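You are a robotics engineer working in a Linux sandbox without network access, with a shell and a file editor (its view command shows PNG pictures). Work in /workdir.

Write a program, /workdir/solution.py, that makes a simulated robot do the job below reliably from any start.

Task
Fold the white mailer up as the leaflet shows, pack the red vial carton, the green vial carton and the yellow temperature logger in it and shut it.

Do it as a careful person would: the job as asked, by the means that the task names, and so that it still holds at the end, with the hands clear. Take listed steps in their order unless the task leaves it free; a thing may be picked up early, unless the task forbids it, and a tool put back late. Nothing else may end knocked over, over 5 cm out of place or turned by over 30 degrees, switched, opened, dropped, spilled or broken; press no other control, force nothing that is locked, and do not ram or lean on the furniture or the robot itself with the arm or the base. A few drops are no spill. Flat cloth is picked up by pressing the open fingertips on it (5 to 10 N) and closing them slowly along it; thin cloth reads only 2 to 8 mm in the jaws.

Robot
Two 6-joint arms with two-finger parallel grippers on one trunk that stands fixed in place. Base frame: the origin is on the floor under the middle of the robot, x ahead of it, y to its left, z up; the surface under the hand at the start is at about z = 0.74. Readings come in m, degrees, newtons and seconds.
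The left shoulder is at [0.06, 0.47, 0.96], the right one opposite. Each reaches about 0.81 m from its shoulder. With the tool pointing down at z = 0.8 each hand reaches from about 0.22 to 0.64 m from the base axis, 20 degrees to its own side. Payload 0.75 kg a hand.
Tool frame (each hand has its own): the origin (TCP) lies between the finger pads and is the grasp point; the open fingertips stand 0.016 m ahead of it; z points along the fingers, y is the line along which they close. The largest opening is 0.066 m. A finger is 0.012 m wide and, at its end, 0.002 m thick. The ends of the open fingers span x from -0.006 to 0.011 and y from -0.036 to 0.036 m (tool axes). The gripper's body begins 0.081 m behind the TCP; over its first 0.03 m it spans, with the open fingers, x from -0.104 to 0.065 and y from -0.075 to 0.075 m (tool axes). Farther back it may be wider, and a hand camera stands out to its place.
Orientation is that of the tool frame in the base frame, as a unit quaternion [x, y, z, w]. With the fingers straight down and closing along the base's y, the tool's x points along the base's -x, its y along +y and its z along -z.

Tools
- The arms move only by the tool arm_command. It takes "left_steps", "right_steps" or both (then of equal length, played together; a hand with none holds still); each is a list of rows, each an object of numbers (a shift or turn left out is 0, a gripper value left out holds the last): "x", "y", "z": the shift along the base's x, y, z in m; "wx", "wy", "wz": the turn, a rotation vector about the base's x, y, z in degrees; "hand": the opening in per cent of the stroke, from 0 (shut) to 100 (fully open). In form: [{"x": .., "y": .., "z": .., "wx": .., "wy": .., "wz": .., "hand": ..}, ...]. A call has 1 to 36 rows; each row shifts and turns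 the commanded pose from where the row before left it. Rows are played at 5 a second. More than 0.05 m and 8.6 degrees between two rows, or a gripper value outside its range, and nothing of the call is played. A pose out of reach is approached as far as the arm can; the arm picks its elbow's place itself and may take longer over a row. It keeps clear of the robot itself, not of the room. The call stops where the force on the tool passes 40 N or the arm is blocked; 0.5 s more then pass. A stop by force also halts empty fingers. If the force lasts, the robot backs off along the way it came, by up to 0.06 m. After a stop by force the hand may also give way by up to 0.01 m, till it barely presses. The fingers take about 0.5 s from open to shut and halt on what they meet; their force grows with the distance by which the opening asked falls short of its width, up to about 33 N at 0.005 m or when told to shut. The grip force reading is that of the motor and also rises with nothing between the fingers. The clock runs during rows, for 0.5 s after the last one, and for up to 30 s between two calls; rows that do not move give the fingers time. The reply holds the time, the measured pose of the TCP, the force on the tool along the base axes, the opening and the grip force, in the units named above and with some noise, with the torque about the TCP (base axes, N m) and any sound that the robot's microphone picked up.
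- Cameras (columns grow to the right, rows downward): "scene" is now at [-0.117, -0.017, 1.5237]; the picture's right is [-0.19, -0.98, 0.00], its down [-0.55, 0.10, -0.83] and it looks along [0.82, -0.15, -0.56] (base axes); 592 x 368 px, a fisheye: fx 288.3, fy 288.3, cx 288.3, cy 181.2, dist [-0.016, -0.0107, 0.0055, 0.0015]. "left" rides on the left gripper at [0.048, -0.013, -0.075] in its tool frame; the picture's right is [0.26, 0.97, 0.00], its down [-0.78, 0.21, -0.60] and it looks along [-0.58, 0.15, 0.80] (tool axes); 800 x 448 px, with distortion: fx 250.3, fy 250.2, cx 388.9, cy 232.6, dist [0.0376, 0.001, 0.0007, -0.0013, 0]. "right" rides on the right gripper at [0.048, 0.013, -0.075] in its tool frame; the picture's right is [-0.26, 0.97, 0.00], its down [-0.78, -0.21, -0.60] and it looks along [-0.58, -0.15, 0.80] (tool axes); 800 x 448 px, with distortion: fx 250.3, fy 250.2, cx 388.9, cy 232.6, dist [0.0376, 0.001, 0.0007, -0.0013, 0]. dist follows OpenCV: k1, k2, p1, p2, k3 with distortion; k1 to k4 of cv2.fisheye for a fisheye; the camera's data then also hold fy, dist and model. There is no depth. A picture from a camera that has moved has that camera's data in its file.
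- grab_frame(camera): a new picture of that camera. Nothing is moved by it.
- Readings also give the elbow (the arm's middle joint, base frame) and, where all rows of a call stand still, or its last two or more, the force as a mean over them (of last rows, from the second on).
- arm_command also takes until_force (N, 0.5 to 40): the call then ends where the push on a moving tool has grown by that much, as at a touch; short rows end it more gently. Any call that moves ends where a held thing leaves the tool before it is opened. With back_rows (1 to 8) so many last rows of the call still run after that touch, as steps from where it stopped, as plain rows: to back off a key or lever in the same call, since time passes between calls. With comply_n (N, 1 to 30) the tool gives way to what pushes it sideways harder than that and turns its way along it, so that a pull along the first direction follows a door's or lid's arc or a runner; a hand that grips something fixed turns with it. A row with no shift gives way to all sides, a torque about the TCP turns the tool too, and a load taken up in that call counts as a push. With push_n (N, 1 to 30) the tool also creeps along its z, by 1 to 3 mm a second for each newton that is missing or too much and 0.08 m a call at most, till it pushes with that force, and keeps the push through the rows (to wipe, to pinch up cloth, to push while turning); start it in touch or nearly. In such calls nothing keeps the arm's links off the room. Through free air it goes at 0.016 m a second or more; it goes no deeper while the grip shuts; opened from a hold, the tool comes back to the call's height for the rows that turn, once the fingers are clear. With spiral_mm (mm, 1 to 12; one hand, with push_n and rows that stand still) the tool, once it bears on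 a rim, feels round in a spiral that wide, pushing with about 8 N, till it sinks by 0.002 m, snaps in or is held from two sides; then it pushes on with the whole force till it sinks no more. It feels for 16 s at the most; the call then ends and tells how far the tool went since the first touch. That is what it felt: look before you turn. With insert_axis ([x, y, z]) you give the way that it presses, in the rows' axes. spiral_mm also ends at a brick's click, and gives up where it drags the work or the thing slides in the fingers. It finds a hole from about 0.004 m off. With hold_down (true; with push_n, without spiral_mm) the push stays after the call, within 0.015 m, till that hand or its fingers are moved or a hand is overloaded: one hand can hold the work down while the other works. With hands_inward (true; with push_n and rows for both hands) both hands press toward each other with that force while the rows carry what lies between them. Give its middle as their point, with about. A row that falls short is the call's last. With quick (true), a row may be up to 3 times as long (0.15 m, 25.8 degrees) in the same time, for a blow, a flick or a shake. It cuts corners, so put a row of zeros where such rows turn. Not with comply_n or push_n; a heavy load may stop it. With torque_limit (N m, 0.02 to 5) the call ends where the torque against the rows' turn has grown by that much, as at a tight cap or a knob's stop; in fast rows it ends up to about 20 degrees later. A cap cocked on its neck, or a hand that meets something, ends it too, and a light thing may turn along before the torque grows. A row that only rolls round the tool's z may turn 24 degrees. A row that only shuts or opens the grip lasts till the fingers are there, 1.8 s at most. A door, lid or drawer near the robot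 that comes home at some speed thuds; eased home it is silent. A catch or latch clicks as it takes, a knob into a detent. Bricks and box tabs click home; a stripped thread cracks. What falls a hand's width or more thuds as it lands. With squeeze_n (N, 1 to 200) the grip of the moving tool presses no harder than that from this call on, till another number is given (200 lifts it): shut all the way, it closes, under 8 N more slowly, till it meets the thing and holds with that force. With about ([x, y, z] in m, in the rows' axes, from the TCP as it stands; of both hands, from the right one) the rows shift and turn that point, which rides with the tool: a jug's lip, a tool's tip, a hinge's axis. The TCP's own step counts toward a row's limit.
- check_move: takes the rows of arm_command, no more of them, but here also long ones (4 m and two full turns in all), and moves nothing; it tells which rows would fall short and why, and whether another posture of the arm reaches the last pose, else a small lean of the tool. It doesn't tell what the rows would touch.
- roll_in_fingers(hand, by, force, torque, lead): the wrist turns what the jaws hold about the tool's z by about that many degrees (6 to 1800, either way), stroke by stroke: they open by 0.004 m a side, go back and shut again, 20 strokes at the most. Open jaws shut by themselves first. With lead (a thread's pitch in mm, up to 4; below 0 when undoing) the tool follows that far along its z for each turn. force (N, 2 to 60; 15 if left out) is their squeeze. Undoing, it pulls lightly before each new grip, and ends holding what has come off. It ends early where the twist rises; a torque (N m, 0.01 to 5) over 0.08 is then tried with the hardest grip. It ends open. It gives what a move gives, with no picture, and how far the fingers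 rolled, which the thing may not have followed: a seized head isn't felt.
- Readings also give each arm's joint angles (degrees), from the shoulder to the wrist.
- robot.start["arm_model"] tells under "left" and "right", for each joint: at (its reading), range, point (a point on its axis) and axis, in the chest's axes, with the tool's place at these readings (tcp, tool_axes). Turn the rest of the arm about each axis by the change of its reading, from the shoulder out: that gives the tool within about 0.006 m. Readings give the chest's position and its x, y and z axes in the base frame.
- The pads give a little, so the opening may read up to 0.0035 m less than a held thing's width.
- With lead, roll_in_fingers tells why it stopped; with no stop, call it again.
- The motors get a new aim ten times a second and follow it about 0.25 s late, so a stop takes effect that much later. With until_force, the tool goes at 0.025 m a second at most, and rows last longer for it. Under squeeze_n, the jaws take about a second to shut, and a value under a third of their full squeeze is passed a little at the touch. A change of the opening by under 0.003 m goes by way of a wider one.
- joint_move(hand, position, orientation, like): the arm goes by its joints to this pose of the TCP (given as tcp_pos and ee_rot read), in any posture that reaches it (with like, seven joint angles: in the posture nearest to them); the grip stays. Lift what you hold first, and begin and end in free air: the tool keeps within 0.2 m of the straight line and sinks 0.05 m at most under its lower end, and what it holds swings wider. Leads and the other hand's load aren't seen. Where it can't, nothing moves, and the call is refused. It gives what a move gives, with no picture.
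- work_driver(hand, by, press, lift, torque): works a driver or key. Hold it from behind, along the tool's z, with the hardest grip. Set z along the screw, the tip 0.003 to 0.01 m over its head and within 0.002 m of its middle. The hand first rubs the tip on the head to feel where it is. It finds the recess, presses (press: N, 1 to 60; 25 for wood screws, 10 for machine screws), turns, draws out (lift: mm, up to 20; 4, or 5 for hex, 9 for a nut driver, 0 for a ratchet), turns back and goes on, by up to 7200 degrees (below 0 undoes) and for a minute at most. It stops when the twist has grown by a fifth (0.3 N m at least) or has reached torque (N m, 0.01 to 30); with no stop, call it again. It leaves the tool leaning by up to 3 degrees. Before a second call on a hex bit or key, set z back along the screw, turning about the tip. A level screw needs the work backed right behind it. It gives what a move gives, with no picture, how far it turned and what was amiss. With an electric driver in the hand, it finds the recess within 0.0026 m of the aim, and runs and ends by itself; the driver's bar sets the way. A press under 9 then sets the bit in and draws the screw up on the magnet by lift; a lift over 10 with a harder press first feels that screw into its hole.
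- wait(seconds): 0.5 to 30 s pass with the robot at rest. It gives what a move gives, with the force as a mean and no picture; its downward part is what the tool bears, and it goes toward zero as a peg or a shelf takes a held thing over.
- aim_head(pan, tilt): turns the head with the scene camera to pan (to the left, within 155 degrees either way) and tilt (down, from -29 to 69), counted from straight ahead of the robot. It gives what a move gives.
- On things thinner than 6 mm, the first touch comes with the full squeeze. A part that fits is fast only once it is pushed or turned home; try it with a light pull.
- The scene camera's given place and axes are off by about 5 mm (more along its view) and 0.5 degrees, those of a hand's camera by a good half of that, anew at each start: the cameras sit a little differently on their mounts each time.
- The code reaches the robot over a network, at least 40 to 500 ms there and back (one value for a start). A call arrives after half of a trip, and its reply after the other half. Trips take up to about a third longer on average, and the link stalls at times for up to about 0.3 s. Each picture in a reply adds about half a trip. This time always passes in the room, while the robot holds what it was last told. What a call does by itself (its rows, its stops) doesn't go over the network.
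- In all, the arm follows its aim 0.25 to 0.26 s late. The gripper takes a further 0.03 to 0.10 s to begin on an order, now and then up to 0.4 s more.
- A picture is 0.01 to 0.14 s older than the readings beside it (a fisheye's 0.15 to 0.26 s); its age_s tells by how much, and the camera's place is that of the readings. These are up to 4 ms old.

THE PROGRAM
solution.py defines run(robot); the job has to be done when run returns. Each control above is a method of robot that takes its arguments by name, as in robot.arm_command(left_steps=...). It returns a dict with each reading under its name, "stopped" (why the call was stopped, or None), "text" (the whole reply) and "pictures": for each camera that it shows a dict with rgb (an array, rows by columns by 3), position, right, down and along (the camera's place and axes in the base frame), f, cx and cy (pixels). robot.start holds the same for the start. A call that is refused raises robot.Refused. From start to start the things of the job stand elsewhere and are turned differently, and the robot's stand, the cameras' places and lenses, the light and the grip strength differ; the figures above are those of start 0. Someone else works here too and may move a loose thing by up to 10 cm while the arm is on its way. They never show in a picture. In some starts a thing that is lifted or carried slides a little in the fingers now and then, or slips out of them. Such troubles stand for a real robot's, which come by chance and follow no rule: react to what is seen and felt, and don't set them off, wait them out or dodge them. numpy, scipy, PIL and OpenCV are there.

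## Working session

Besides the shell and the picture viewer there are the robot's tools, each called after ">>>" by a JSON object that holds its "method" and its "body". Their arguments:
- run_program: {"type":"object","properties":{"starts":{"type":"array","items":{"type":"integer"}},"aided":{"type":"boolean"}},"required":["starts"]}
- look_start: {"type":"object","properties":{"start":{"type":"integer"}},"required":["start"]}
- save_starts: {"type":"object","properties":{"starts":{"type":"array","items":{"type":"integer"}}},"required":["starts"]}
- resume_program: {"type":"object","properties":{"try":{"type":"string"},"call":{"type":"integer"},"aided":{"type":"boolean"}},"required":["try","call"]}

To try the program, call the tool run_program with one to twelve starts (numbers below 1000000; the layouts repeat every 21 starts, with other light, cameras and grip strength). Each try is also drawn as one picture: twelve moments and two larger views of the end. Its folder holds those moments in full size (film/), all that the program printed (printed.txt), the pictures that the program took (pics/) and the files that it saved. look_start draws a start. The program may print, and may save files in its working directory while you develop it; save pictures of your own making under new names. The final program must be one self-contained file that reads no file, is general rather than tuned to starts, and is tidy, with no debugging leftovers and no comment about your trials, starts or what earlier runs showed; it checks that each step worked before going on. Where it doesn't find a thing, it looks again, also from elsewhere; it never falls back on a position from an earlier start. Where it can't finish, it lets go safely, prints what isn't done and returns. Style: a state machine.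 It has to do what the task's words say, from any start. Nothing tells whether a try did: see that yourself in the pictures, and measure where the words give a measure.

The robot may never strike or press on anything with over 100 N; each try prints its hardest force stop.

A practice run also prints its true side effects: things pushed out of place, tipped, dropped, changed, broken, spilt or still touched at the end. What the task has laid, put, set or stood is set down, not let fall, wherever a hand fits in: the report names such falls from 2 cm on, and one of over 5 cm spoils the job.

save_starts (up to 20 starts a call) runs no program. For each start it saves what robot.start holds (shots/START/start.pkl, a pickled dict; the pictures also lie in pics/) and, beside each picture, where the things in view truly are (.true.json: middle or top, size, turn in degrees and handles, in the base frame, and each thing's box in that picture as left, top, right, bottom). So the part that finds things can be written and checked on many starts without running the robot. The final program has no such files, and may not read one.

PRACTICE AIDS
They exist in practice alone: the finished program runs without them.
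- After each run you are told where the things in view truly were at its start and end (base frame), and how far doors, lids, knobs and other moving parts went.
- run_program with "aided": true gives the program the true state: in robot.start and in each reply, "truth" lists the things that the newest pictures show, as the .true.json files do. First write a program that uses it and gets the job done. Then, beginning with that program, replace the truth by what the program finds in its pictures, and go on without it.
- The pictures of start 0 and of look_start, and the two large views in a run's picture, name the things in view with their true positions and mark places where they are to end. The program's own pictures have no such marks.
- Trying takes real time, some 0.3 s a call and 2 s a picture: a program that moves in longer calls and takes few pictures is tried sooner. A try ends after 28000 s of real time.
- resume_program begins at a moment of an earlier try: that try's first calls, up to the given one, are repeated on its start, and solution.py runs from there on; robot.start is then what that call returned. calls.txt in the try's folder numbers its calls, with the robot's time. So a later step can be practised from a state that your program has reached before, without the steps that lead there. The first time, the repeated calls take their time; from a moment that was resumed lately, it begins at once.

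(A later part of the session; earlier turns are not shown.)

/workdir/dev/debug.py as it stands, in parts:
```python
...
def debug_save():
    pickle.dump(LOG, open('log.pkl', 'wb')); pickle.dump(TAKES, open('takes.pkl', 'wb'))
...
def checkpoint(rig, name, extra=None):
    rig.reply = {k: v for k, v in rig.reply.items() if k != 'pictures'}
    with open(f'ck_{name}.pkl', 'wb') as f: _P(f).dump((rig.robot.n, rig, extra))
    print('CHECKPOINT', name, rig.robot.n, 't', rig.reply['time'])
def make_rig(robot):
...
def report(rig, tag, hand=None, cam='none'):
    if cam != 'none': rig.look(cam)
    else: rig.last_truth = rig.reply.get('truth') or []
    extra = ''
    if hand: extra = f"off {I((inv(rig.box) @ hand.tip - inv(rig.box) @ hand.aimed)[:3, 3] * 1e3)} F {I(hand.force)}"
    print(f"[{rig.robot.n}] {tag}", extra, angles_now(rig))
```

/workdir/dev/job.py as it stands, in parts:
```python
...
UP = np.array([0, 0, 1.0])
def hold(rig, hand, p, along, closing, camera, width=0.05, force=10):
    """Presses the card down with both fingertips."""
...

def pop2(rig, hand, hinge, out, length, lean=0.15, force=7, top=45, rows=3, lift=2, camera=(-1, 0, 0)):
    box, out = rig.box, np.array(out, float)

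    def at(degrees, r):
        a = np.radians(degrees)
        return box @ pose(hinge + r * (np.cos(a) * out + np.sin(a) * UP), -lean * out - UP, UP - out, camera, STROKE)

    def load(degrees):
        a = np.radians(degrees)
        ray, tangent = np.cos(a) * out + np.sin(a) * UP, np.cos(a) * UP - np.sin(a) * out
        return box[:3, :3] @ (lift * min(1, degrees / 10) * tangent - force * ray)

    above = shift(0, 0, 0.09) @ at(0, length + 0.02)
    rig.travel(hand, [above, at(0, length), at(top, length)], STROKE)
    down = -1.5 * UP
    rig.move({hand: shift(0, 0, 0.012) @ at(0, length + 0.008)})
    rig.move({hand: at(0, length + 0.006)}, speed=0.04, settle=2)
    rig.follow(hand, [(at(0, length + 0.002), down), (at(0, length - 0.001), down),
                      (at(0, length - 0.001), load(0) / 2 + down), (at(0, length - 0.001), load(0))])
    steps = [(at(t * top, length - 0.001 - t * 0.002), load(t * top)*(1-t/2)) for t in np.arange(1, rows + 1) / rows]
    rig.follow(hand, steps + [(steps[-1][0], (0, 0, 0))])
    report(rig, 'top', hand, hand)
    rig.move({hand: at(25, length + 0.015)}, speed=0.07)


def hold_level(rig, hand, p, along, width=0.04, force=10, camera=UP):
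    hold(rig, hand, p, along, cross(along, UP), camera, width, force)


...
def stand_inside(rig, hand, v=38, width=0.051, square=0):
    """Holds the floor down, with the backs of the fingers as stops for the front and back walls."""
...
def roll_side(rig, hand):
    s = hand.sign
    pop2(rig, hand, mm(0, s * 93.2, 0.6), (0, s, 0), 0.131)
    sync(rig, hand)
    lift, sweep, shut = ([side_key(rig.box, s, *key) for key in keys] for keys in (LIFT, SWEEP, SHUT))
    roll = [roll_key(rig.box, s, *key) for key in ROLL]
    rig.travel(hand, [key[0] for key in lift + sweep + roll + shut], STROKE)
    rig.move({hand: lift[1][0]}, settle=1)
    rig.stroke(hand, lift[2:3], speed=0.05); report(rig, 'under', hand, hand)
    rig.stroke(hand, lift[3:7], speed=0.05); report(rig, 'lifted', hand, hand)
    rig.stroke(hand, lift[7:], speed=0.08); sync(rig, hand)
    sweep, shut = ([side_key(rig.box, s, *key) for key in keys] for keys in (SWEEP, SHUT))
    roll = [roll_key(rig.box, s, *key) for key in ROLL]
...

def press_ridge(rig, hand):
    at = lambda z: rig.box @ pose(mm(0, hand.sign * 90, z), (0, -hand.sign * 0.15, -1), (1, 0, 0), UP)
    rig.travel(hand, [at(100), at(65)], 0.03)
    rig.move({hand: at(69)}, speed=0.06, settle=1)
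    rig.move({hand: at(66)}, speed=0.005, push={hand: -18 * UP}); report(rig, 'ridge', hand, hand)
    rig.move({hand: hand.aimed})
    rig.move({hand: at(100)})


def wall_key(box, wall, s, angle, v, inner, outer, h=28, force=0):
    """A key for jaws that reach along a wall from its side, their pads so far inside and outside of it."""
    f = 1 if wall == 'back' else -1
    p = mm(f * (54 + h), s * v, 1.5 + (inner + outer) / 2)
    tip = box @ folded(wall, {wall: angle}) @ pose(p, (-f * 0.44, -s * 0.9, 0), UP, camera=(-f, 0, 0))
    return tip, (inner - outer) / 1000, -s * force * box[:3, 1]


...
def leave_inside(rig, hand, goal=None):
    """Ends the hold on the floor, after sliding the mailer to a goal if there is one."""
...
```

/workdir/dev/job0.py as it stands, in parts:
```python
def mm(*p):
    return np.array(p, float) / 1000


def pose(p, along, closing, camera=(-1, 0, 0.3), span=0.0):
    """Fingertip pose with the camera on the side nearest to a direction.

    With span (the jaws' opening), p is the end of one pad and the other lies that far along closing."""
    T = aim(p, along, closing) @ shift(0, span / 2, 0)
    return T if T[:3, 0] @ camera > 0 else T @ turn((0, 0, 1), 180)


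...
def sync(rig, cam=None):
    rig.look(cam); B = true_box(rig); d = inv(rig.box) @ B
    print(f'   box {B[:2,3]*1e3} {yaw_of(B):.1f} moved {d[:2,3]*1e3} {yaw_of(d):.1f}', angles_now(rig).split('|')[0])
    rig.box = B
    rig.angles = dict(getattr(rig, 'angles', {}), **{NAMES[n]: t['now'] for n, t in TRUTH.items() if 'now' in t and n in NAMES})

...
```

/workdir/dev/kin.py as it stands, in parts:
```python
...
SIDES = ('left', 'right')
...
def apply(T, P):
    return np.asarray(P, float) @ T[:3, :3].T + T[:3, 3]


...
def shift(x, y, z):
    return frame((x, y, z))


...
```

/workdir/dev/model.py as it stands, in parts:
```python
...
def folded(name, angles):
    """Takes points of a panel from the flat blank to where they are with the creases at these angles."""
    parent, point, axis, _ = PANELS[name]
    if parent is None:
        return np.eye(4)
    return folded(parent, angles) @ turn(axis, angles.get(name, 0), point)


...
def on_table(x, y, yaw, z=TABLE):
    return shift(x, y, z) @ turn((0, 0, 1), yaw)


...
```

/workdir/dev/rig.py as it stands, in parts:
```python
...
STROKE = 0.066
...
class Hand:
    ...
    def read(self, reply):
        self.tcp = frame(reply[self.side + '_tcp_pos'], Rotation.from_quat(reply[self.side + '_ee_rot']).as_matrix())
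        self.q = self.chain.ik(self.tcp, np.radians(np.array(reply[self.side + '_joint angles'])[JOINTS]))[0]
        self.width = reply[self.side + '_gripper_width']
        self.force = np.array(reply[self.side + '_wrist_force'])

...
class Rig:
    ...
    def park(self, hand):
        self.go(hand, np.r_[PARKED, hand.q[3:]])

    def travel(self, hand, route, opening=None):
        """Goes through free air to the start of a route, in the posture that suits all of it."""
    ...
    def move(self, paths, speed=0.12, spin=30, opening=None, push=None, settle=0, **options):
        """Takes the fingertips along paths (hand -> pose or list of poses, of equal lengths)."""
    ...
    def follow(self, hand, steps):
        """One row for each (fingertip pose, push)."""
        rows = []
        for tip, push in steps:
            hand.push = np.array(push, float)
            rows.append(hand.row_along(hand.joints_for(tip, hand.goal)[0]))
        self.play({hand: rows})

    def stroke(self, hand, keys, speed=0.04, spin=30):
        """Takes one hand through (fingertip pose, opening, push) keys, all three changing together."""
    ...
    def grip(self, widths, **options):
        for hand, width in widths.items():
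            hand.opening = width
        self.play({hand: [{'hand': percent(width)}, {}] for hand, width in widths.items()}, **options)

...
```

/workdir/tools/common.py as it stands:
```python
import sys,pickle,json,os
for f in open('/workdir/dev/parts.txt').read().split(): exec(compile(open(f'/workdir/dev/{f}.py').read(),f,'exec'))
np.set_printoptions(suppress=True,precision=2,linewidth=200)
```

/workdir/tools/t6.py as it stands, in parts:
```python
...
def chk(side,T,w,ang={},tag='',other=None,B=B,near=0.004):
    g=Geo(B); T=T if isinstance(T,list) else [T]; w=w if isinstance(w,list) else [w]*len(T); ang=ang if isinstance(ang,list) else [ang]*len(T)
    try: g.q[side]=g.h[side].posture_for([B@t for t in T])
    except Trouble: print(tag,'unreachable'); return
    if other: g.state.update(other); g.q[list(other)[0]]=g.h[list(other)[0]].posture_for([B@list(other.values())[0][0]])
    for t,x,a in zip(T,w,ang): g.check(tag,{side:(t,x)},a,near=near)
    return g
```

```bash
cd /workdir; cat dev/kin.py dev/view.py; cat tools/build.py tools/t6.py tools/t7.py tools/geo.py
```

```text
import re

import numpy as np
import cv2
from scipy.ndimage import gaussian_filter, map_coordinates
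from scipy.spatial import cKDTree
from scipy.spatial.transform import Rotation

SIDES = ('left', 'right')
JOINTS = [0, 1, 3, 4, 5, 6]          # the readings list a fixed joint too


# ---------------------------------------------------------------- geometry

def unit(v):
    v = np.asarray(v, float)
    return v / np.linalg.norm(v)


def cross(a, b):
    return np.array([a[1] * b[2] - a[2] * b[1], a[2] * b[0] - a[0] * b[2], a[0] * b[1] - a[1] * b[0]])


def rotm(w):
    """Rotation matrix of a rotation vector in radians."""
    return cv2.Rodrigues(np.asarray(w, float).reshape(3, 1))[0]


def rotv(R):
    return Rotation.from_matrix(R[:3, :3]).as_rotvec()


def frame(p=(0, 0, 0), R=None):
    T = np.eye(4)
    T[:3, 3] = p
    if R is not None:
        T[:3, :3] = R
    return T


def inv(T):
    return frame(-T[:3, :3].T @ T[:3, 3], T[:3, :3].T)


def apply(T, P):
    return np.asarray(P, float) @ T[:3, :3].T + T[:3, 3]


def turn(axis, degrees, point=(0, 0, 0)):
    """The motion that turns about an axis through a point."""
    R = rotm(unit(axis) * np.radians(degrees))
    return frame(point - R @ np.asarray(point, float), R)


def shift(x, y, z):
    return frame((x, y, z))


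def blend(A, B, t):
    R = rotm(t * rotv(B[:3, :3] @ A[:3, :3].T)) @ A[:3, :3]
    return frame(A[:3, 3] + t * (B[:3, 3] - A[:3, 3]), R)


def gap(A, B):
    """Distance (m) and angle (degrees) between two poses."""
    return np.linalg.norm(A[:3, 3] - B[:3, 3]), np.degrees(np.linalg.norm(rotv(A[:3, :3] @ B[:3, :3].T)))


class Chain:
    """Kinematics of one arm, from the model that the robot reports."""

    def __init__(self, model, chest):
        self.at = np.radians(np.array(model['at'])[JOINTS])
        self.limits = np.radians(np.array(model['range'])[JOINTS])
        self.points = apply(chest, np.array(model['point'])[JOINTS])
        self.axes = np.array([chest[:3, :3] @ unit(model['axis'][j]) for j in JOINTS])
        self.tool = chest @ frame(model['tcp'], Rotation.from_matrix(np.array(model['tool_axes']).T).as_matrix())

    def links(self, q):
        """Tool pose, and a point on each joint's axis with that axis."""
        R, t, points, axes = np.eye(3), np.zeros(3), [], []
        for p, a, d in zip(self.points, self.axes, q - self.at):
            points.append(R @ p + t)
            axes.append(R @ a)
            R = R @ rotm(a * d)
            t = points[-1] - R @ p
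        return frame(t, R) @ self.tool, np.array(points), np.array(axes)

    def fk(self, q):
        return self.links(q)[0]

    def jacobian(self, q):
        T, points, axes = self.links(q)
        return T, np.vstack([np.cross(axes, T[:3, 3] - points).T, axes.T])

    def ik(self, target, q):
        """Joint angles nearest to q for a tool pose, and what is left of the error (m)."""
        scale = np.array([1, 1, 1, 0.2, 0.2, 0.2])
        for _ in range(60):
            T, J = self.jacobian(q)
            e = np.r_[target[:3, 3] - T[:3, 3], rotv(target[:3, :3] @ T[:3, :3].T)] * scale
            if np.linalg.norm(e) < 2e-5:
                break
            J = J * scale[:, None]
            d = np.linalg.solve(J.T @ J + (1e-6 + 0.01 * e @ e) * np.eye(6), J.T @ e)
            q = np.clip(q + d / max(1, np.abs(d).max() / 0.4), *self.limits.T)
        return q, np.linalg.norm(e)


# ---------------------------------------------------------------- pictures

class View:
    """One picture with its lens and the camera pose that the robot reported."""

    def __init__(self, pic):
        self.rgb = np.asarray(pic['rgb'])
        self.height, self.width = self.rgb.shape[:2]
        axes = np.array([pic['right'], pic['down'], pic['along']], float).T
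        self.reported = frame(pic['position'], Rotation.from_matrix(axes).as_matrix())
        self.pose = self.reported
        self.focal = np.array([pic['f'], pic.get('fy', pic['f'])], float)
        self.centre = np.array([pic['cx'], pic['cy']], float)
        self.dist = np.r_[pic.get('dist', []), np.zeros(5)][:5]
        self.fisheye = pic.get('model') == 'fisheye'
        self.pale = gaussian_filter(self.rgb.min(2).astype(np.float32), 0.7)
        self.bright = gaussian_filter(self.rgb.max(2).astype(np.float32), 0.7)

    def pixels(self, X):
        """Pixels of points given in the camera's frame."""
        z = np.maximum(X[..., 2], 1e-3)
        x, y, k = X[..., 0] / z, X[..., 1] / z, self.dist
        r2 = x * x + y * y
        if self.fisheye:
            r = np.sqrt(r2) + 1e-12
            t = np.arctan(r)
            s = t * (1 + k[0] * t ** 2 + k[1] * t ** 4 + k[2] * t ** 6 + k[3] * t ** 8) / r
            xd, yd = x * s, y * s
        else:
            r2 = np.minimum(r2, 20)
            s = 1 + k[0] * r2 + k[1] * r2 ** 2 + k[4] * r2 ** 3
            xd = x * s + 2 * k[2] * x * y + k[3] * (r2 + 2 * x * x)
            yd = y * s + k[2] * (r2 + 2 * y * y) + 2 * k[3] * x * y
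        return np.stack([xd, yd], -1) * self.focal + self.centre

    def project(self, P):
        return self.pixels(apply(inv(self.pose), P))

    def inside(self, px, margin=3):
        return ((px[..., 0] > margin) & (px[..., 0] < self.width - 1 - margin)
                & (px[..., 1] > margin) & (px[..., 1] < self.height - 1 - margin))

    def rays(self, px):
        """Base-frame directions of pixels."""
        px = np.asarray(px, float).reshape(-1, 1, 2)
        K = np.array([[self.focal[0], 0, self.centre[0]], [0, self.focal[1], self.centre[1]], [0, 0, 1]])
        if self.fisheye:
            xy = cv2.fisheye.undistortPoints(px, K, self.dist[:4].copy())
        else:
            xy = cv2.undistortPoints(px, K, self.dist)
        return np.c_[xy.reshape(-1, 2), np.ones(len(px))] @ self.pose[:3, :3].T

    def on_plane(self, px, z):
        d = self.rays(px)
        return self.pose[:3, 3] + d * ((z - self.pose[2, 3]) / np.minimum(d[:, 2], -1e-3))[:, None]

    def sample(self, image, px):
        return map_coordinates(image, [px[..., 1], px[..., 0]], order=1, mode='nearest')

    def normals(self, X, tangent, outward):
        """Pixels of edge points (camera frame) and the edges' outward normals in the picture."""
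        px = self.pixels(X)
        t = self.pixels(X + 1e-3 * tangent) - px
        n = np.c_[t[:, 1], -t[:, 0]] / (np.linalg.norm(t, axis=1)[:, None] + 1e-9)
        side = ((self.pixels(X + 1e-3 * outward) - px) * n).sum(1)
        return px, n * np.where(side < 0, -1, 1)[:, None]

    def find_steps(self, image, px, n, reach, least, floor=None):
        """Along each normal, the strongest fall of the image (not to below floor): offsets, and which were found."""
        s = np.arange(-reach - 2, reach + 2.1, 0.5)
        line = self.sample(image, px[:, None] + n[:, None] * s[None, :, None])
        fall = line[:, :-4] - line[:, 4:]
        if floor is not None:
            fall = np.where(np.c_[line[:, 8:], np.repeat(line[:, -1:], 4, 1)] > floor, fall, 0)
        k = np.clip(np.argmax(fall, 1), 1, fall.shape[1] - 2)
        i = np.arange(len(k))
        bend = fall[i, k - 1] - 2 * fall[i, k] + fall[i, k + 1]
        fine = 0.25 * (fall[i, k - 1] - fall[i, k + 1]) / np.where(bend < -1e-6, bend, -1e9)
        offset = s[2:-2][k] + np.clip(fine, -0.5, 0.5)
        return offset, (fall[i, k] > least) & (np.abs(offset) < reach) & self.inside(px)


def sample_edges(segments, spacing):
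    """Points, tangents and outward normals along (start, end, outward) segments."""
    P, T, N = [], [], []
    for a, b, out in segments:
        a, b = np.asarray(a, float), np.asarray(b, float)
        n = max(1, int(np.linalg.norm(b - a) / spacing))
        for t in (np.arange(n) + 0.5) / n:
            P.append(a + t * (b - a))
            T.append(unit(b - a))
            N.append(out)
    return np.array(P), np.array(T), np.array(N, float)


def nudged(T, d):
    """A pose shifted by d[:3] and turned by d[3:] about its own origin, along the outer axes."""
    return frame(T[:3, 3] + d[:3], rotm(d[3:]) @ T[:3, :3])


def fit_camera(view, pose, edges, image, reaches, sigma, least, floor=None):
    """Camera pose (in the edges' frame) that lays the model's edges on the picture's.

    Returns the pose, its information matrix, and the number of edge points that agree."""
    P, T, N = edges
    start, prior = pose, np.diag(1 / np.repeat(sigma, 3) ** 2)
    for reach in reaches:
        R = pose[:3, :3]
        X = apply(inv(pose), P)
        px, n = view.normals(X, T @ R, N @ R)
        offset, ok = view.find_steps(image, px, n, reach, least, floor)
        ok &= X[:, 2] > 0.02
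        goal, n, Q = (px + n * offset[:, None])[ok], n[ok], P[ok]

        def misses(camera):
            return ((view.pixels(apply(inv(camera), Q)) - goal) * n).sum(1)

        for _ in range(4):
            r = misses(pose)
            J = np.stack([(misses(nudged(pose, d)) - r) / 1e-5 for d in np.eye(6) * 1e-5], 1)
            scale = 0.2 * reach + 0.1
            w = 1 / (scale ** 2 + r ** 2)
            info = J.T @ (J * w[:, None])
            away = np.r_[pose[:3, 3] - start[:3, 3], rotv(pose @ inv(start))]
            pose = nudged(pose, -np.linalg.solve(info + prior, J.T @ (w * r) + prior @ away))
    return pose, info, int((np.abs(misses(pose)) < 0.8).sum())


def finger_edges(width, shape=None):
    """The outline of both fingertips as the hand's own camera sees it, in the tool frame."""
    far0, far1, near0, near1, pad, back, rise = FINGER if shape is None else shape
    segments = []
    for s in (-1, 1):
        y = width / 2
        segments += [((far0, s * (y + rise), 0.015), (far1, s * (y + pad), -0.012), (-1, 0, 0)),
                     ((near0, s * (y + rise + 0.002), 0.015), (near1, s * (y + back), -0.012), (1, s, 0))]
        segments += [((far0 + 0.002, s * (y + rise), 0.016), (near0 - 0.002, s * (y + rise), 0.016), (0, 0, 1))] * 3
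    return sample_edges(segments, 0.0015)


FINGER = (-0.0018, -0.0111, 0.0085, 0.0144, 0.0026, 0.0124, 0.0002)


def fit_mount(view, mount, width, shape=None):
    """Where the camera sits on its hand, from the fingertips in its picture."""
    edges = P, T, N = finger_edges(width, shape)
    dark = -np.log(view.bright + 10)
    steps = np.arange(-0.009, 0.0091, 0.001)
    trials = np.stack(np.meshgrid(steps, steps, steps[::2]), -1).reshape(-1, 3)
    R = mount[:3, :3]
    X = apply(inv(mount), P)
    n = view.normals(X, T @ R, N @ R)[1]
    px = view.pixels(X[None] - trials[:, None])
    score = np.clip(view.sample(dark, px - 2 * n) - view.sample(dark, px + 2 * n), -0.3, 0.5).mean(1)
    guess = mount @ frame(trials[np.argmax(score)])
    image = -np.minimum(view.bright, 140)
    return fit_camera(view, guess, edges, image, (5, 3, 2), (0.005, np.radians(0.02)), 4)
import sys,base64,os
os.chdir('/workdir')
# build.py exp [ckpt file]
src=''.join(open(f'dev/{f}.py').read()+'\n' for f in open('dev/parts.txt').read().split()+['debug']+sys.argv[1].split(','))
if len(sys.argv)>2:
    src=src.replace('RESUME = None','RESUME = %r'%base64.b64encode(open(sys.argv[2],'rb').read()).decode())
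open('solution.py','w').write(src); compile(src,'s','exec')
exec(open('/workdir/tools/common.py').read()); exec(open('/workdir/tools/geo.py').read()); exec(open('/workdir/dev/job0.py').read()); exec(open('/workdir/dev/job.py').read())
B=on_table(0.35,-0.04,-10)
def chk(side,T,w,ang={},tag='',other=None,B=B,near=0.004):
    g=Geo(B); T=T if isinstance(T,list) else [T]; w=w if isinstance(w,list) else [w]*len(T); ang=ang if isinstance(ang,list) else [ang]*len(T)
    try: g.q[side]=g.h[side].posture_for([B@t for t in T])
    except Trouble: print(tag,'unreachable'); return
    if other: g.state.update(other); g.q[list(other)[0]]=g.h[list(other)[0]].posture_for([B@list(other.values())[0][0]])
    for t,x,a in zip(T,w,ang): g.check(tag,{side:(t,x)},a,near=near)
    return g
exec(open('/workdir/tools/t6.py').read())
B=on_table(0.39,-0.04,-2)
I=np.eye(4)
for side,s in (('left',1),('right',-1)):
  E={'back':90,'front':90,'lid':-45,**{f'{a} {b} ear':90 for a in SIDES for b in ('front','back')}}
  K=[side_key(I,s,*k) for k in LIFT+SWEEP]
  A=[(0,21),(0,21),(0,30),(10,21),(30,21),(50,21),(72,21),(45,21),(35,21),(35,21),(35,21),(42,21),(65,21),(88,21)]
  chk(side,[k[0] for k in K],[k[1] for k in K],[dict(E,**{f'{side} outer':a,f'{side} inner':b}) for a,b in A],'',B=B,near=0.004)
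# offline geometry checks: exec after common.py
from scipy.spatial import cKDTree, ConvexHull
ST=pickle.load(open('/workdir/shots/0/start.pkl','rb'))
def _box(x,y,z): return np.array([(a,b,c) for a in x for b in y for c in z],float)
SECT=[(.016,.002,-.002,.0085),(-.005,.010,-.009,.013),(-.022,.018,-.015,.017),(-.045,.026,-.025,.022),(-.078,.028,-.03,.025)]
def gripper_parts(side,w):
    P={}
    for s in(-1,1):
        for i,(a,b) in enumerate(zip(SECT,SECT[1:])):
            P[f'f{"+" if s>0 else "-"}{i}']=np.array([(x,s*(w/2+t),z) for z,T,x0,x1 in(a,b) for x in(x0,x1) for t in(0,T)])
    o=-.013 if side=='left' else .013
    P['rail']=_box((-.035,.02),(-.075,.075),(-.078,-.11)); P['cam']=_box((.03,.065),(o-.025,o+.025),(-.075,-.105))
    P['dummy']=np.r_[_box((-.06,-.104),(-.025,.025),(-.09,)),_box((-.04,-.11),(-.025,.025),(-.15,))]
    P['wrist']=_box((-.03,.03),(-.035,.035),(-.11,-.22))
    return P
def _surf(V,d=0.003):
    H=ConvexHull(V,qhull_options='QJ'); out=[]
    for t in H.simplices:
        a,b,c=V[t]; n=int(max(np.linalg.norm(b-a),np.linalg.norm(c-a),np.linalg.norm(c-b))/d)+1
        i,j=np.meshgrid(np.arange(n+1),np.arange(n+1)); k=i+j<=n
        out.append(a+np.outer(i[k]/n,b-a)+np.outer(j[k]/n,c-a))
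    out=np.vstack(out); return out[np.unique(np.round(out/d*1.5),axis=0,return_index=True)[1]]
_C={}
def cloud(side,w):
    k=(side,round(w,3))
    if k not in _C: _C[k]={n:_surf(V,0.0015 if n[-1]=='0' else 0.004) for n,V in gripper_parts(side,w).items()}
    return _C[k]
def panel_dist(P,name,angles,B):
    X=apply(inv(B@folded(name,angles)),P); poly=PANELS[name][3]
    a=poly; b=np.roll(poly,-1,0); e=b-a
    t=np.clip(((X[:,None,:2]-a)*e).sum(2)/(e*e).sum(1),0,1); d=np.linalg.norm(X[:,None,:2]-a-t[...,None]*e,axis=2).min(1)
    cr=e[:,0]*(X[:,None,1]-a[:,1])-e[:,1]*(X[:,None,0]-a[:,0]); ins=(cr>=0).all(1)|(cr<=0).all(1)
    h=np.abs(X[:,2]-CARD/2)-CARD/2
    return np.where(ins,np.where(h<0.0008,-np.maximum(d,1e-4),h),np.hypot(d,np.maximum(h,0))).min()
class Geo:
    def __init__(s,B):
        s.B=B; s.h={k:Hand(k,ST) for k in SIDES}; s.q={k:s.h[k].q for k in SIDES}; s.frames=[]; s.state={}
    def check(s,tag,poses,angles,near=0.004,draw=True,quiet=False):
        """poses: side -> (tip pose in box frame, width)"""
        s.state.update(poses); out=[tag]; allp={}; solids=[]
        for k,(T,w) in s.state.items():
            T=s.B@T; q,miss=s.h[k].joints_for(T,s.q[k]); s.q[k]=q; tool=T@inv(TIP)
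            C={n:apply(tool,V) for n,V in cloud(k,w).items()}
            _,pts,_=s.h[k].chain.links(q)
            arm=pts[2]+np.outer(np.linspace(0,1,40),pts[4]-pts[2])
            allp[k]=np.vstack(list(C.values())); solids+=[(apply(tool,V),(70,70,150) if k=='left' else (70,130,70)) for V in gripper_parts(k,w).values()]
            if k not in poses: continue
            body=np.vstack([v for n,v in C.items() if n[0]!='f']); A=allp[k]; low=A[(A[:,2]>0.79)&(A[:,2]<0.92)]
            m=f"{k[0].upper()} q{np.degrees(q).round().astype(int)}"
            if miss>0.001: m+=f' MISS {miss*1e3:.0f}'
            if body[:,2].min()<TABLE+0.02: m+=f' bodyz {(body[:,2].min()-TABLE)*1e3:.0f}'
            if A[:,2].min()<TABLE-0.0005: m+=f' TABLE {(A[:,2].min()-TABLE)*1e3:.0f}'
            if len(low) and low[:,0].min()<0.19: m+=f' deck {low[:,0].min()*1e3:.0f}'
            if ((arm[:,2]<0.94)&(arm[:,0]<0.21)).any(): m+=' ARMDECK'
            for p in PANELS:
                if panel_dist(A[::7],p,angles,s.B)>0.02: continue
                hits={n:panel_dist(V,p,angles,s.B) for n,V in C.items()}; hits={n:d for n,d in hits.items() if d<near}
                if hits: n=min(hits,key=hits.get); m+=f" [{p}:{n} {hits[n]*1e3:.0f}]"
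            out.append(m)
        if len(allp)==2:
            d=cKDTree(allp['left']).query(allp['right'][::2])[0].min()
            if d<0.04: out.append(f'HANDS {d*1e3:.0f}')
        if not quiet: print(' '.join(out))
        if draw: s.frames.append((tag,solids,dict(angles)))
    def draw(s,views=((0,10),(90,10),(30,50)),cols=2,size=(300,230),sel=None):
        ims=[]
        for tag,solids,angles in (s.frames if sel is None else [s.frames[i] for i in sel]):
            row=[]
            for az,el in views:
                az,el=np.radians([az,el]); f=np.array([np.cos(az)*np.cos(el),np.sin(az)*np.cos(el),-np.sin(el)]); r=unit(cross(f,(0,0,1))); u=cross(r,f)
                W,H=size; im=np.full((H,W,3),110,np.uint8); zb=np.full((H,W),9.); c=s.B[:3,3]+(0.01,0,0.07); k=W/0.5; tris=[]
                for p in PANELS:
                    V=apply(s.B@folded(p,angles),np.c_[PANELS[p][3],np.full(len(PANELS[p][3]),CARD/2)]); tris.append((V,(235,240,240),True))
                for V,col in solids:
                    for t in ConvexHull(V,qhull_options='QJ').simplices: tris.append((V[t],col,False))
                yy,xx=np.mgrid[:H,:W]
                for V,col,line in tris:
                    X=np.c_[W/2+k*(V-c)@r,H/2-k*(V-c)@u,(V-c)@f]; m=np.zeros((H,W),np.uint8); cv2.fillPoly(m,[np.round(X[:,:2]).astype(np.int32)],1)
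                    if line: cv2.polylines(m,[np.round(X[:,:2]).astype(np.int32)],True,2)
                    i=m>0; co=np.linalg.lstsq(np.c_[X[:,:2],np.ones(len(X))],X[:,2],rcond=None)[0]
                    z=np.clip(co[0]*xx[i]+co[1]*yy[i]+co[2],X[:,2].min(),X[:,2].max()); ok=z<zb[i]+(0.001 if line else 0)
                    n=cross(V[1]-V[0],V[2]-V[0]); n=n/(np.linalg.norm(n)+1e-12); sh=0.6+0.4*abs(n@unit((.3,.5,.8)))
                    I,J=yy[i][ok],xx[i][ok]; zb[I,J]=z[ok]; im[I,J]=np.where((m[I,J]==2)[:,None],30,np.array(col)*sh)
                row.append(im)
            row=np.hstack(row); cv2.putText(row,tag,(3,14),0,0.5,(0,255,255),1); ims.append(row)
        while len(ims)%cols: ims.append(ims[0]*0)
        cv2.imwrite('/workdir/v/a.png',np.vstack([np.hstack(ims[i:i+cols]) for i in range(0,len(ims),cols)]))
def mm(*p): return np.array(p,float)/1000
```

```bash
cd /workdir; python3 - <<'E'
import re
s=open('dev/job.py').read()
a=s.index('def pop2('); b=s.index('def hold_level')
s=s[:a]+'''def pop2(rig, hand, hinge, out, length, lean=0.15, force=7, top=45, lift=2, camera=(-1, 0, 0)):
    box, out = rig.box, np.array(out, float)

    def at(degrees, r):
        a = np.radians(degrees)
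        return box @ pose(hinge + r * (np.cos(a) * out + np.sin(a) * UP), -lean * out - UP, UP - out, camera, STROKE)

    def load(degrees):
        a = np.radians(degrees)
        ray, tangent = np.cos(a) * out + np.sin(a) * UP, np.cos(a) * UP - np.sin(a) * out
        return box[:3, :3] @ (lift * min(1, degrees / 10) * tangent - force * ray)

    above = shift(0, 0, 0.09) @ at(0, length + 0.02)
    rig.travel(hand, [above, at(0, length), at(top, length)], STROKE)
    down = -2 * UP
    rig.move({hand: shift(0, 0, 0.012) @ at(0, length + 0.008)})
    rig.move({hand: at(0, length + 0.006)}, speed=0.04, settle=2)
    rig.follow(hand, [(at(0, length + 0.004), down), (at(0, length - 0.001), down),
                      (at(0, length - 0.001), load(0) / 2 + down), (at(0, length - 0.001), load(0) + down / 2)])
    steps = [(at(t * top, length - 0.001 - t * 0.002), load(t * top) * (1 - t * t / 2)) for t in (0.2, 0.45, 0.72, 1)]
    rig.follow(hand, steps + [(steps[-1][0], (0, 0, 0))])
    report(rig, 'top', hand, hand)
    rig.move({hand: at(25, length + 0.015)}, speed=0.07)


def edge_of(rig, name, u, v):
    return apply(folded(name, rig.angles), mm(u, v, 0))


'''+s[b:]
s=s.replace('''    pop2(rig, hand, mm(0, s * 93.2, 0.6), (0, s, 0), 0.131)
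    sync(rig, hand)
''','''    for _ in range(4):
        pop2(rig, hand, mm(0, s * 93.2, 0.6), (0, s, 0), 0.131)
        sync(rig, hand)
        print('gap', edge_of(rig, hand.side + ' inner', 0, s * 224)[2] * 1e3)
        if edge_of(rig, hand.side + ' inner', 0, s * 224)[2] > 0.011:
            break
''')
a=s.index('def press_ridge('); b=s.index('def wall_key')
s=s[:a]+s[b:]
open('dev/job.py','w').write(s)
E
cat > dev/e4.py <<'E'
def run(robot):
  try:
    rig,_=make_rig(robot); L,R=rig.left,rig.right
    sync(rig)
    stand_inside(rig,L,25,0.04); sync(rig)
    roll_side(rig,R); sync(rig,R)
    rig.park(R); leave_inside(rig,L); rig.park(L); sync(rig)
    checkpoint(rig,'tray')
  finally: debug_save()
E
python3 tools/build.py job0,job,e4 runs/069_start0/ck_tray.pkl
```

```text
(no output)
```

>>> {"method": "resume_program", "body": {"try": "069_start0", "call": 440, "aided": true}}

```text
start 0: the program ran to its end; ended at 634 s after 65 calls; force stops 0; side effects: none; picture: runs/071_start0/film.png
truly, at the start (base frame, m): white mailer middle [0.323, -0.028, 0.741], turned -106.0 degrees; red vial carton middle [0.319, 0.277, 0.756], turned -115.0 degrees; white mailer inside top [0.327, -0.029, 0.743], turned -106.0 degrees; green vial carton middle [0.436, 0.258, 0.756], turned -93.0 degrees; yellow temperature logger middle [0.35, -0.436, 0.749], turned -130.0 degrees; white mailer left wall top middle [0.367, 0.126, 0.741], turned to 0.0 degrees (shut 90.0, open 0.0); white mailer left outer wall middle [0.358, 0.092, 0.741], turned to -0.0 degrees (shut 90.0, open 0.0); white mailer left front ear middle [0.274, 0.105, 0.741], turned to -0.0 degrees (shut 90.0, open 0.0); white mailer left inner wall middle [0.377, 0.159, 0.741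], turned to 0.0 degrees (shut 90.0, open 0.0); white mailer right back ear middle [0.372, -0.16, 0.741], turned to 0.0 degrees (shut 90.0, open 0.0); white mailer right outer wall middle [0.288, -0.148, 0.741], turned to -0.0 degrees (shut 90.0, open 0.0); white mailer right wall top middle [0.278, -0.181, 0.741], turned to 0.0 degrees (shut 90.0, open 0.0); white mailer left back ear middle [0.435, 0.058, 0.741], turned to 0.0 degrees (shut 90.0, open 0.0); white mailer right inner wall middle [0.269, -0.214, 0.741], turned to 0.0 degrees (shut 90.0, open 0.0); white mailer back wall middle [0.405, -0.051, 0.741], turned to -0.0 degrees (shut 90.0, open 0.0); white mailer front wall middle [0.241, -0.004, 0.741], turned to 0.0 degrees (shut 90.0, open 0.0)
truly, at the end (base frame, m): white mailer middle [0.383, -0.036, 0.741], turned -90.0 degrees; red vial carton middle [0.532, 0.365, 0.756], turned -179.0 degrees; white mailer inside top [0.387, -0.036, 0.743], turned -90.0 degrees; green vial carton middle [0.531, 0.296, 0.756], turned -179.0 degrees; yellow temperature logger middle [0.35, -0.436, 0.749], turned -130.0 degrees; white mailer right lid wing middle [0.48, -0.142, 0.84], turned to 0.9 degrees (shut 90.0, open 0.0); white mailer left lid wing middle [0.478, 0.069, 0.842], turned to 8.4 degrees (shut 90.0, open 0.0); white mailer right wall top middle [0.383, -0.127, 0.805], turned to 79.8 degrees (shut 90.0, open 0.0); white mailer tuck flap middle [0.54, -0.036, 0.893], turned to -0.9 degrees (shut 90.0, open 0.0); white mailer right inner wall middle [0.383, -0.123, 0.775], turned to 99.5 degrees (shut 90.0, open 0.0); white mailer left wall top middle [0.383, 0.054, 0.805], turned to 81.3 degrees (shut 90.0, open 0.0); white mailer lid middle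 [0.48, -0.036, 0.839], turned to -44.9 degrees (shut 90.0, open 0.0); spare grid tray middle [0.548, 0.68, 0.914], turned -90.0 degrees; white mailer left back ear middle [0.415, 0.054, 0.773], turned to 89.5 degrees (shut 90.0, open 0.0); white mailer left outer wall middle [0.383, 0.057, 0.773], turned to 89.6 degrees (shut 90.0, open 0.0); white mailer left inner wall middle [0.383, 0.05, 0.775], turned to 97.9 degrees (shut 90.0, open 0.0)
truly, parts that move: white mailer left wall top turns from 90 (shut) to 0 (open) degrees: 0 at the start, -0.2 to 98.8 on the way, 81.3 at the end; white mailer left outer wall turns from 90 (shut) to 0 (open) degrees: -0 at the start, -0 to 90.4 on the way, 89.6 at the end; white mailer left front ear turns from 90 (shut) to 0 (open) degrees: -0 at the start, -0 to 90.1 on the way, 89.5 at the end; white mailer left inner wall turns from 90 (shut) to 0 (open) degrees: 0 at the start, -0.5 to 109.3 on the way, 97.9 at the end; white mailer right back ear turns from 90 (shut) to 0 (open) degrees: 0 at the start, 0 to 94.2 on the way, 89.5 at the end; white mailer right outer wall turns from 90 (shut) to 0 (open) degrees: -0 at the start, -0 to 90.4 on the way, 89.6 at the end; white mailer right wall top turns from 90 (shut) to 0 (open) degrees: 0 at the start, -0.7 to 98.9 on the way, 79.8 at the end; white mailer left back ear turns from 90 (shut) to 0 (open) degrees: 0 at the start, 0 to 90.2 on the way, 89.5 at the end
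   box [381.  -38.2] 0.0 moved [0. 0.] 0.0 Lwing=8 Rback ear=89 lid=-45 Rfront ear=91 
   box [381.8 -38.3] -0.1 moved [ 0.8 -0.1] -0.1 Linner=98 Louter=90 Lfront ear=90 Lback ear=90 front=91 back=87 Lwall top=81 
[457] top off -4,-1,-3 F -1,-1,-8 Rwall top=4 Rinner=4 | box 382 -35 0 0 t0
   box [381.8 -35.4] -0.3 moved [-0.   2.9] -0.2  
gap 9.422403282425405
[467] top off -2,-1,-3 F -1,-2,-6 Rinner=16 Rwall top=18 Router=29 | box 382 -35 0 0 t0
   box [382.  -34.9] -0.5 moved [0.2 0.5] -0.2 Rinner=6 Rwall top=6 Router=7 
gap 27.82813385281691
[475] under off 1,-0,-1 F -7,-4,6  | box 382 -35 0 0 t0
[477] lifted off 1,-2,-2 F -0,-3,-5 Rwall top=8 Router=73 | box 382 -35 0 0 t0
   box [382.2 -35.1] -0.4 moved [ 0.2 -0.2] 0.1 Router=33 
[481] up off 0,-1,-4 F -5,-6,1 Rinner=8 Router=88 | box 382 -35 0 0 t0
[483] over off 2,-3,1 F -7,-11,6 Rwall top=92 Rinner=17 Router=90 Rback ear=91 | box 382 -35 0 0 t0
<484> stopped in row 4 (right hand): the held thing left the tool; the commanded pose is now the measured one
[488] down off 3,0,9 F -4,-8,16 Rinner=58 Rwall top=99 | box 383 -35 0 0 t0
[491] shut 0.0087 off 6,-1,6 F -1,-3,2 Rinner=111 Rwall top=69 | box 383 -34 0 0 t0
<493> heard: click, click
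[495] slid 0.0089 off -0,-0,-4 F 6,8,-6 Rinner=101 Rwall top=80 | box 383 -35 0 0 t0
   box [383.  -34.9] -0.0 moved [0.8 0.2] 0.4  
   box [383.  -36.3] 0.0 moved [ 0.  -1.4] 0.0  
CHECKPOINT tray 505 t 633.9
```

View /workdir/runs/071_start0/film.png

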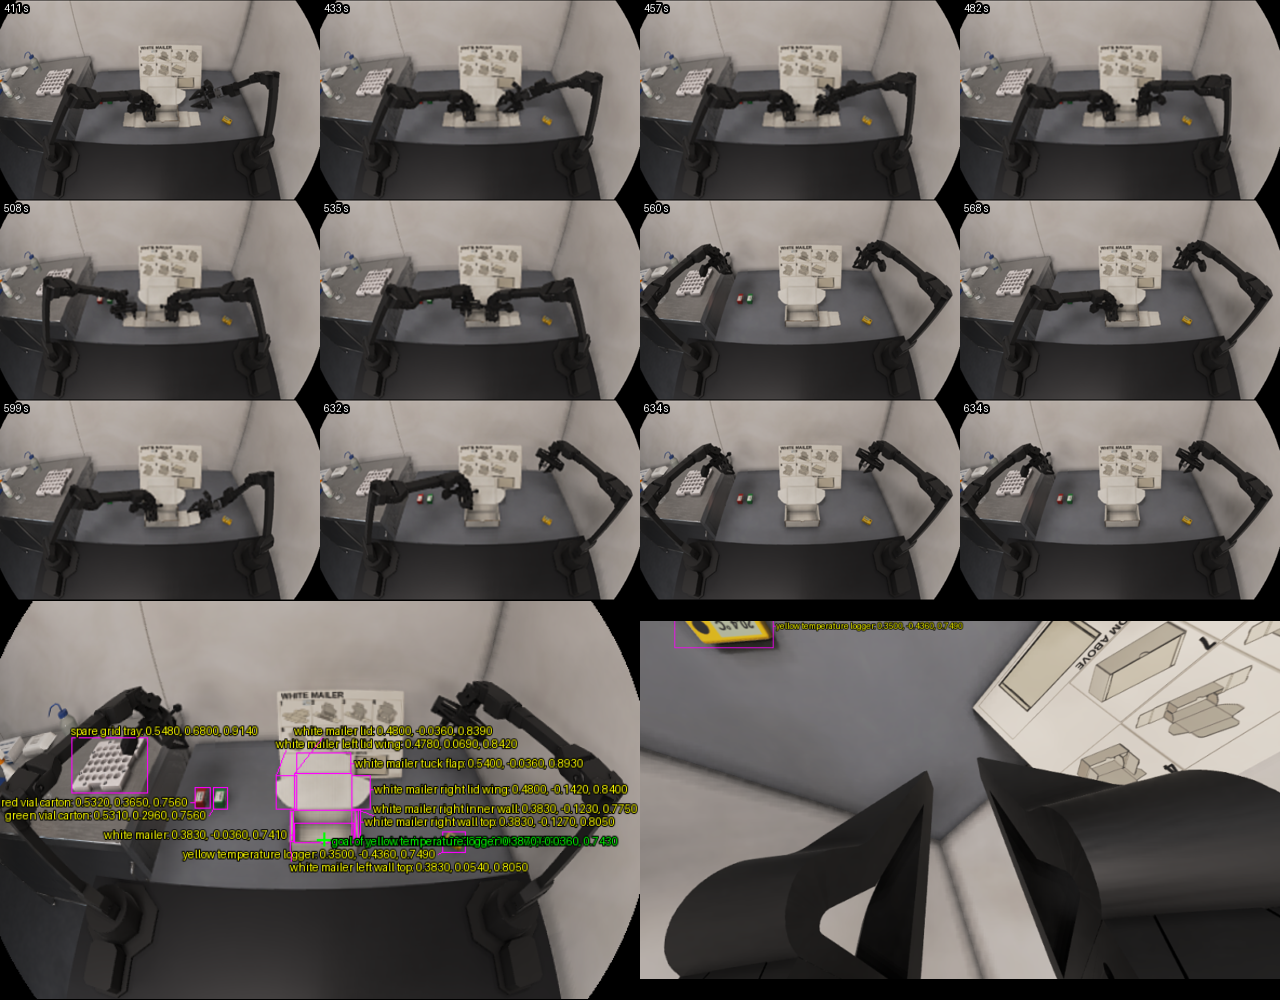

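```bash
cd /workdir; ls start0/pics; ls runs/071_start0 runs/071_start0/film; python3 -c "
import json;print(json.load(open('shots/0/pics/000_scene.true.json')))" | head -c 1500
```

```text
000_left.json
000_left.png
000_right.json
000_right.png
000_scene.json
000_scene.png
runs/071_start0:
calls.txt
ck_tray.pkl
film
film.png
log.pkl
pics
printed.txt
solution.py
takes.pkl

runs/071_start0/film:
00_411s.png
01_433s.png
02_457s.png
03_482s.png
04_508s.png
05_535s.png
06_560s.png
07_568s.png
08_599s.png
09_632s.png
10_634s.png
11_634s.png
{'time_s': 0.0, 'things': [{'name': 'white mailer', 'centre': [0.323, -0.028, 0.741], 'size': [0.186, 0.108, 0.003], 'yaw': -106.0, 'tilt': 0, 'foot_top_z': [0.74, 0.743], 'box': [229, 296, 297, 332]}, {'name': 'red vial carton', 'centre': [0.319, 0.277, 0.756], 'size': [0.064, 0.032, 0.032], 'yaw': -115.0, 'tilt': 0, 'foot_top_z': [0.74, 0.772], 'box': [153, 311, 180, 333]}, {'name': 'white mailer inside', 'top': [0.327, -0.029, 0.743], 'size': [0.142, 0.081], 'yaw': -106.0}, {'name': 'green vial carton', 'centre': [0.436, 0.258, 0.756], 'size': [0.064, 0.032, 0.032], 'yaw': -93.0, 'tilt': 0, 'foot_top_z': [0.74, 0.772], 'box': [162, 283, 186, 300]}, {'name': 'yellow temperature logger', 'centre': [0.35, -0.436, 0.749], 'size': [0.06, 0.036, 0.018], 'yaw': -130.0, 'tilt': 0, 'foot_top_z': [0.74, 0.758], 'box': [376, 272, 397, 291]}, {'name': 'white mailer left wall top', 'centre': [0.367, 0.126, 0.741], 'moves': 'turns', 'axis': [0.96, -0.28, 0.0], 'pivot': [0.366, 0.123, 0.741], 'now': 0.0, 'shut_open': [90.0, 0.0], 'box': [206, 294, 222, 323]}, {'name': 'white mailer left outer wall', 'centre': [0.358, 0.092, 0.741], 'moves': 'turns', 'axis': [0.96, -0.28, 0.0], 'pivot': [0.349, 0.062, 0.741], 'now': -0.0, 'shut_open': [90.0, 0.0], 'box':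 [209, 294, 240, 327]}, {'name': 'white mailer left front ear', 'centre': [0.274, 0.105, 0.741], 'handles': [[0.283, 0.122, 0.741]], 'moves': 'turns', 'axis': [0.96, -0.28, 0.0], 'pivot': [0.265, 0.083, 0.741], 'now': -0.0, 'shut_open': [9
```

```bash
cd /workdir; cat >> dev/job.py <<'E'


# ---------------------------------------------------------------- the lid

def tuck_grip(box, s, lid, tuck, flip=1):
    """Fingertips on the tuck flap, from its side."""
    panel = folded('tuck', {'back': 90, 'lid': lid, 'tuck': tuck})
    return box @ panel @ pose(mm(248, s * 58, 1.5), (0, -s, 0), UP, (-flip, 0, 0))


def fold_tuck(rig, hand, top=125):
    s, lid = hand.sign, rig.angles['lid']
    arc = [tuck_grip(rig.box, s, lid, a) for a in np.linspace(0, top, 14)]
    back = shift(0, 0, -0.05)
    rig.travel(hand, [arc[0] @ back] + arc + [arc[6] @ back], 0.03)
    rig.move({hand: arc[0]}, speed=0.06, settle=1)
    rig.grip({hand: 0}); report(rig, f'pinched {hand.width}', hand, hand)
    rig.move({hand: arc[1:8]}, speed=0.05); report(rig, f'half {hand.width}', hand, hand)
    rig.move({hand: arc[8:]}, speed=0.05); report(rig, f'bent {hand.width}', hand, hand)
    rig.move({hand: arc[:5:-1]}, speed=0.06); report(rig, f'back {hand.width}', hand, hand)
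    rig.grip({hand: 0.03})
    rig.move({hand: arc[6] @ back})


def lid_key(box, s, lid, v, inner, outer, force=0, h=58):
    """A key for jaws that reach along the lid from its side, their pads so far inside and outside of it."""
    p = mm(117 + h, s * v, 1.5 + (inner + outer) / 2)
    tip = box @ folded('lid', {'back': 90, 'lid': lid}) @ pose(p, (-0.3, -s * 0.95, 0), UP, camera=(-1, 0, 0))
    return tip, (inner - outer) / 1000, -s * force * box[:3, 1]


WING = [(0, 190, -30, -30), (0, 150, -20, -20), (0, 122, -14, -14), (12, 122, 4, -14), (22, 114, 24, -14), (22, 100, 36, -14),
        (15, 80, 42, -10, 3), (5, 66, 40, -8, 6), (0, 57, 30, -6, 6), (0, 56, 14, -5, 2), (0, 58, 0, 0), (0, 58, 0, 0),
        (0, 62, 26, 0), (0, 72, 44, -2), (0, 78, 50, -2), (0, 100, 50, -4), (0, 160, 45, -12)]


def fold_wing(rig, hand):
    lid = rig.angles['lid']
    keys = [lid_key(rig.box, hand.sign, lid + key[0], *key[1:]) for key in WING]
    rig.travel(hand, [key[0] for key in keys], 0)
    rig.stroke(hand, keys[1:3], speed=0.08)
    for i in range(3, 11):
        rig.stroke(hand, keys[i:i + 1]); report(rig, f'key {i}', hand, hand)
    rig.stroke(hand, keys[11:], speed=0.07); report(rig, 'off', hand, hand)


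def hold_tray(rig, hand):
    hold(rig, hand, (-8, hand.sign * 20), (0, -hand.sign * 0.45, -1), (1, 0, 0), UP, 0.03, 12)
E
cat > tools/t7.py <<'E'
exec(open('/workdir/tools/t6.py').read())
B=on_table(0.385,-0.04,0)
I=np.eye(4)
E={'back':90,'front':90,'lid':-45,**{f'{a} {b}':c for a in SIDES for b,c in (('front ear',90),('back ear',90),('outer',90),('top',90),('inner',90))}}
for side,s in (('right',-1),('left',1)):
  o='left' if s<0 else 'right'
  H={o:(pose(mm(-8,-s*20,4),(0,s*.45,-1),(1,0,0),UP),0.03)}
  chk(o,H[o][0],0.03,dict(E,lid=-20,tuck=60),'hold',B=B,near=0.008)
  if s<0:
    for flip in (1,-1):
      T=[0,40,80,125]
      chk(side,[tuck_grip(I,s,-45,a,flip) for a in T],0.003,[dict(E,tuck=a) for a in T],f'tuck{flip}',B=B,other=H)
  W=[0,0,0,5,35,60,95,115,130,155,172,172,130,100,92,92,92]
  K=[lid_key(I,s,-45+k[0],*k[1:]) for k in WING]
  chk(side,[k[0] for k in K],[k[1] for k in K],[dict(E,tuck=58,lid=-45+k[0],**{f'{side} wing':a}) for k,a in zip(WING,W)],'',B=B,other=H)
E
python3 tools/t7.py
```

```text
hold L q[ 51  49  77  25  38 124] [floor:f-0 -47] [front:f+3 2] [lid:rail -37] [left front ear:f+3 7] [left back ear:f-3 8] [left top:f-3 3] [left inner:f-3 3] [left wing:rail -22]
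tuck1 R q[ 18  52  79 -78 -76  92] [tuck:f-0 -19]
tuck1 R q[ 19  48  85 -77 -76  50] [tuck:f-0 -19]
tuck1 R q[ 20  47  91 -75 -77   6] [tuck:f-0 -19]
tuck1 R q[ 20  48  93 -74 -77 -43] [lid:f+1 4] [tuck:f-0 -20] [right wing:f+3 -14]
tuck-1 R q[ 18  52  80 103  77  91] [tuck:f-0 -19]
tuck-1 R q[ 19  49  85 104  77  49] [tuck:f-0 -19]
tuck-1 R q[ 20  48  89 105  77   6] [tuck:f-0 -19] [right wing:f-3 -6]
tuck-1 R q[ 20  49  91 106  77 -42] [lid:f-1 2] [tuck:f-0 -20] [right wing:f-3 -14]
 R q[  4  55  80  75  87 -89]
 R q[  9  53  82  79  84 -88]
 R q[ 12  53  82  81  82 -87] [right wing:f+0 3]
 R q[  13   46   90   82   77 -101] [right wing:f+0 -15]
 R q[  15   41   98   85   73 -113] [right wing:f+0 -15]
 R q[  17   40   99   86   72 -113] [right wing:f+0 -13]
 R q[  19   43   94   86   72 -104] [right wing:f+0 -12]
 R q[ 20  47  87  86  75 -91] [right wing:f+0 -10]
 R q[ 20  50  82  86  76 -85] [right wing:f+0 -16]
 R q[ 20  52  80  86  76 -85] [lid:f-0 3] [right wing:f+0 -25]
 R q[ 20  53  79  85  77 -84] [lid:f-0 -26] [right wing:f+0 -25]
 R q[ 20  53  79  85  77 -84] [lid:f-0 -26] [right wing:f+0 -25]
 R q[ 20  50  83  86  77 -85] [lid:f-0 -22] [right wing:f+0 -21]
 R q[ 19  48  86  85  77 -86] [lid:f-0 -12] [right wing:f+0 -9]
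 R q[ 18  47  87  85  78 -87] [lid:f-0 -6] [right wing:f+0 -4]
 R q[ 16  46  89  83  79 -88]
 R q[  8  46  91  78  84 -91]
hold R q[ 45  40  95  34  32 108] [floor:f+0 -47] [front:f-3 2] [lid:rail -37] [right front ear:f-3 7] [right back ear:f+3 8] [right top:f-3 3] [right inner:f-3 3] [right wing:rail -22]
 L q[ 13  56  76  81  81 -86]
 L q[ 18  56  75  84  78 -84]
 L q[ 21  56  74  86  76 -82] [left wing:f-0 3]
 L q[ 22  49  83  87  71 -96] [left wing:f-0 -15]
 L q[  24   44   91   90   67 -108] [left wing:f-0 -15]
 L q[  26   44   90   91   65 -108] [left wing:f-0 -13]
 L q[ 28  47  85  91  66 -98] [left wing:f-0 -12]
 L q[ 28  52  77  90  69 -85] [left wing:f-0 -10]
 L q[ 28  56  71  89  70 -78] [left wing:f-0 -16]
 L q[ 28  57  69  89  70 -78] [lid:f+0 3] [left wing:f-0 -25]
 L q[ 28  58  68  89  71 -77] [lid:f-0 -26] [left wing:f-0 -25]
 L q[ 28  58  68  89  71 -77] [lid:f-0 -26] [left wing:f-0 -25]
 L q[ 28  55  72  89  70 -79] [lid:f+0 -22] [left wing:f-0 -21]
 L q[ 27  53  76  89  71 -80] [lid:f+0 -12] [left wing:f-0 -9]
 L q[ 27  52  77  89  71 -81] [lid:f+0 -6] [left wing:f-0 -4]
 L q[ 24  50  80  88  73 -83]
 L q[ 18  48  86  85  78 -87]
```

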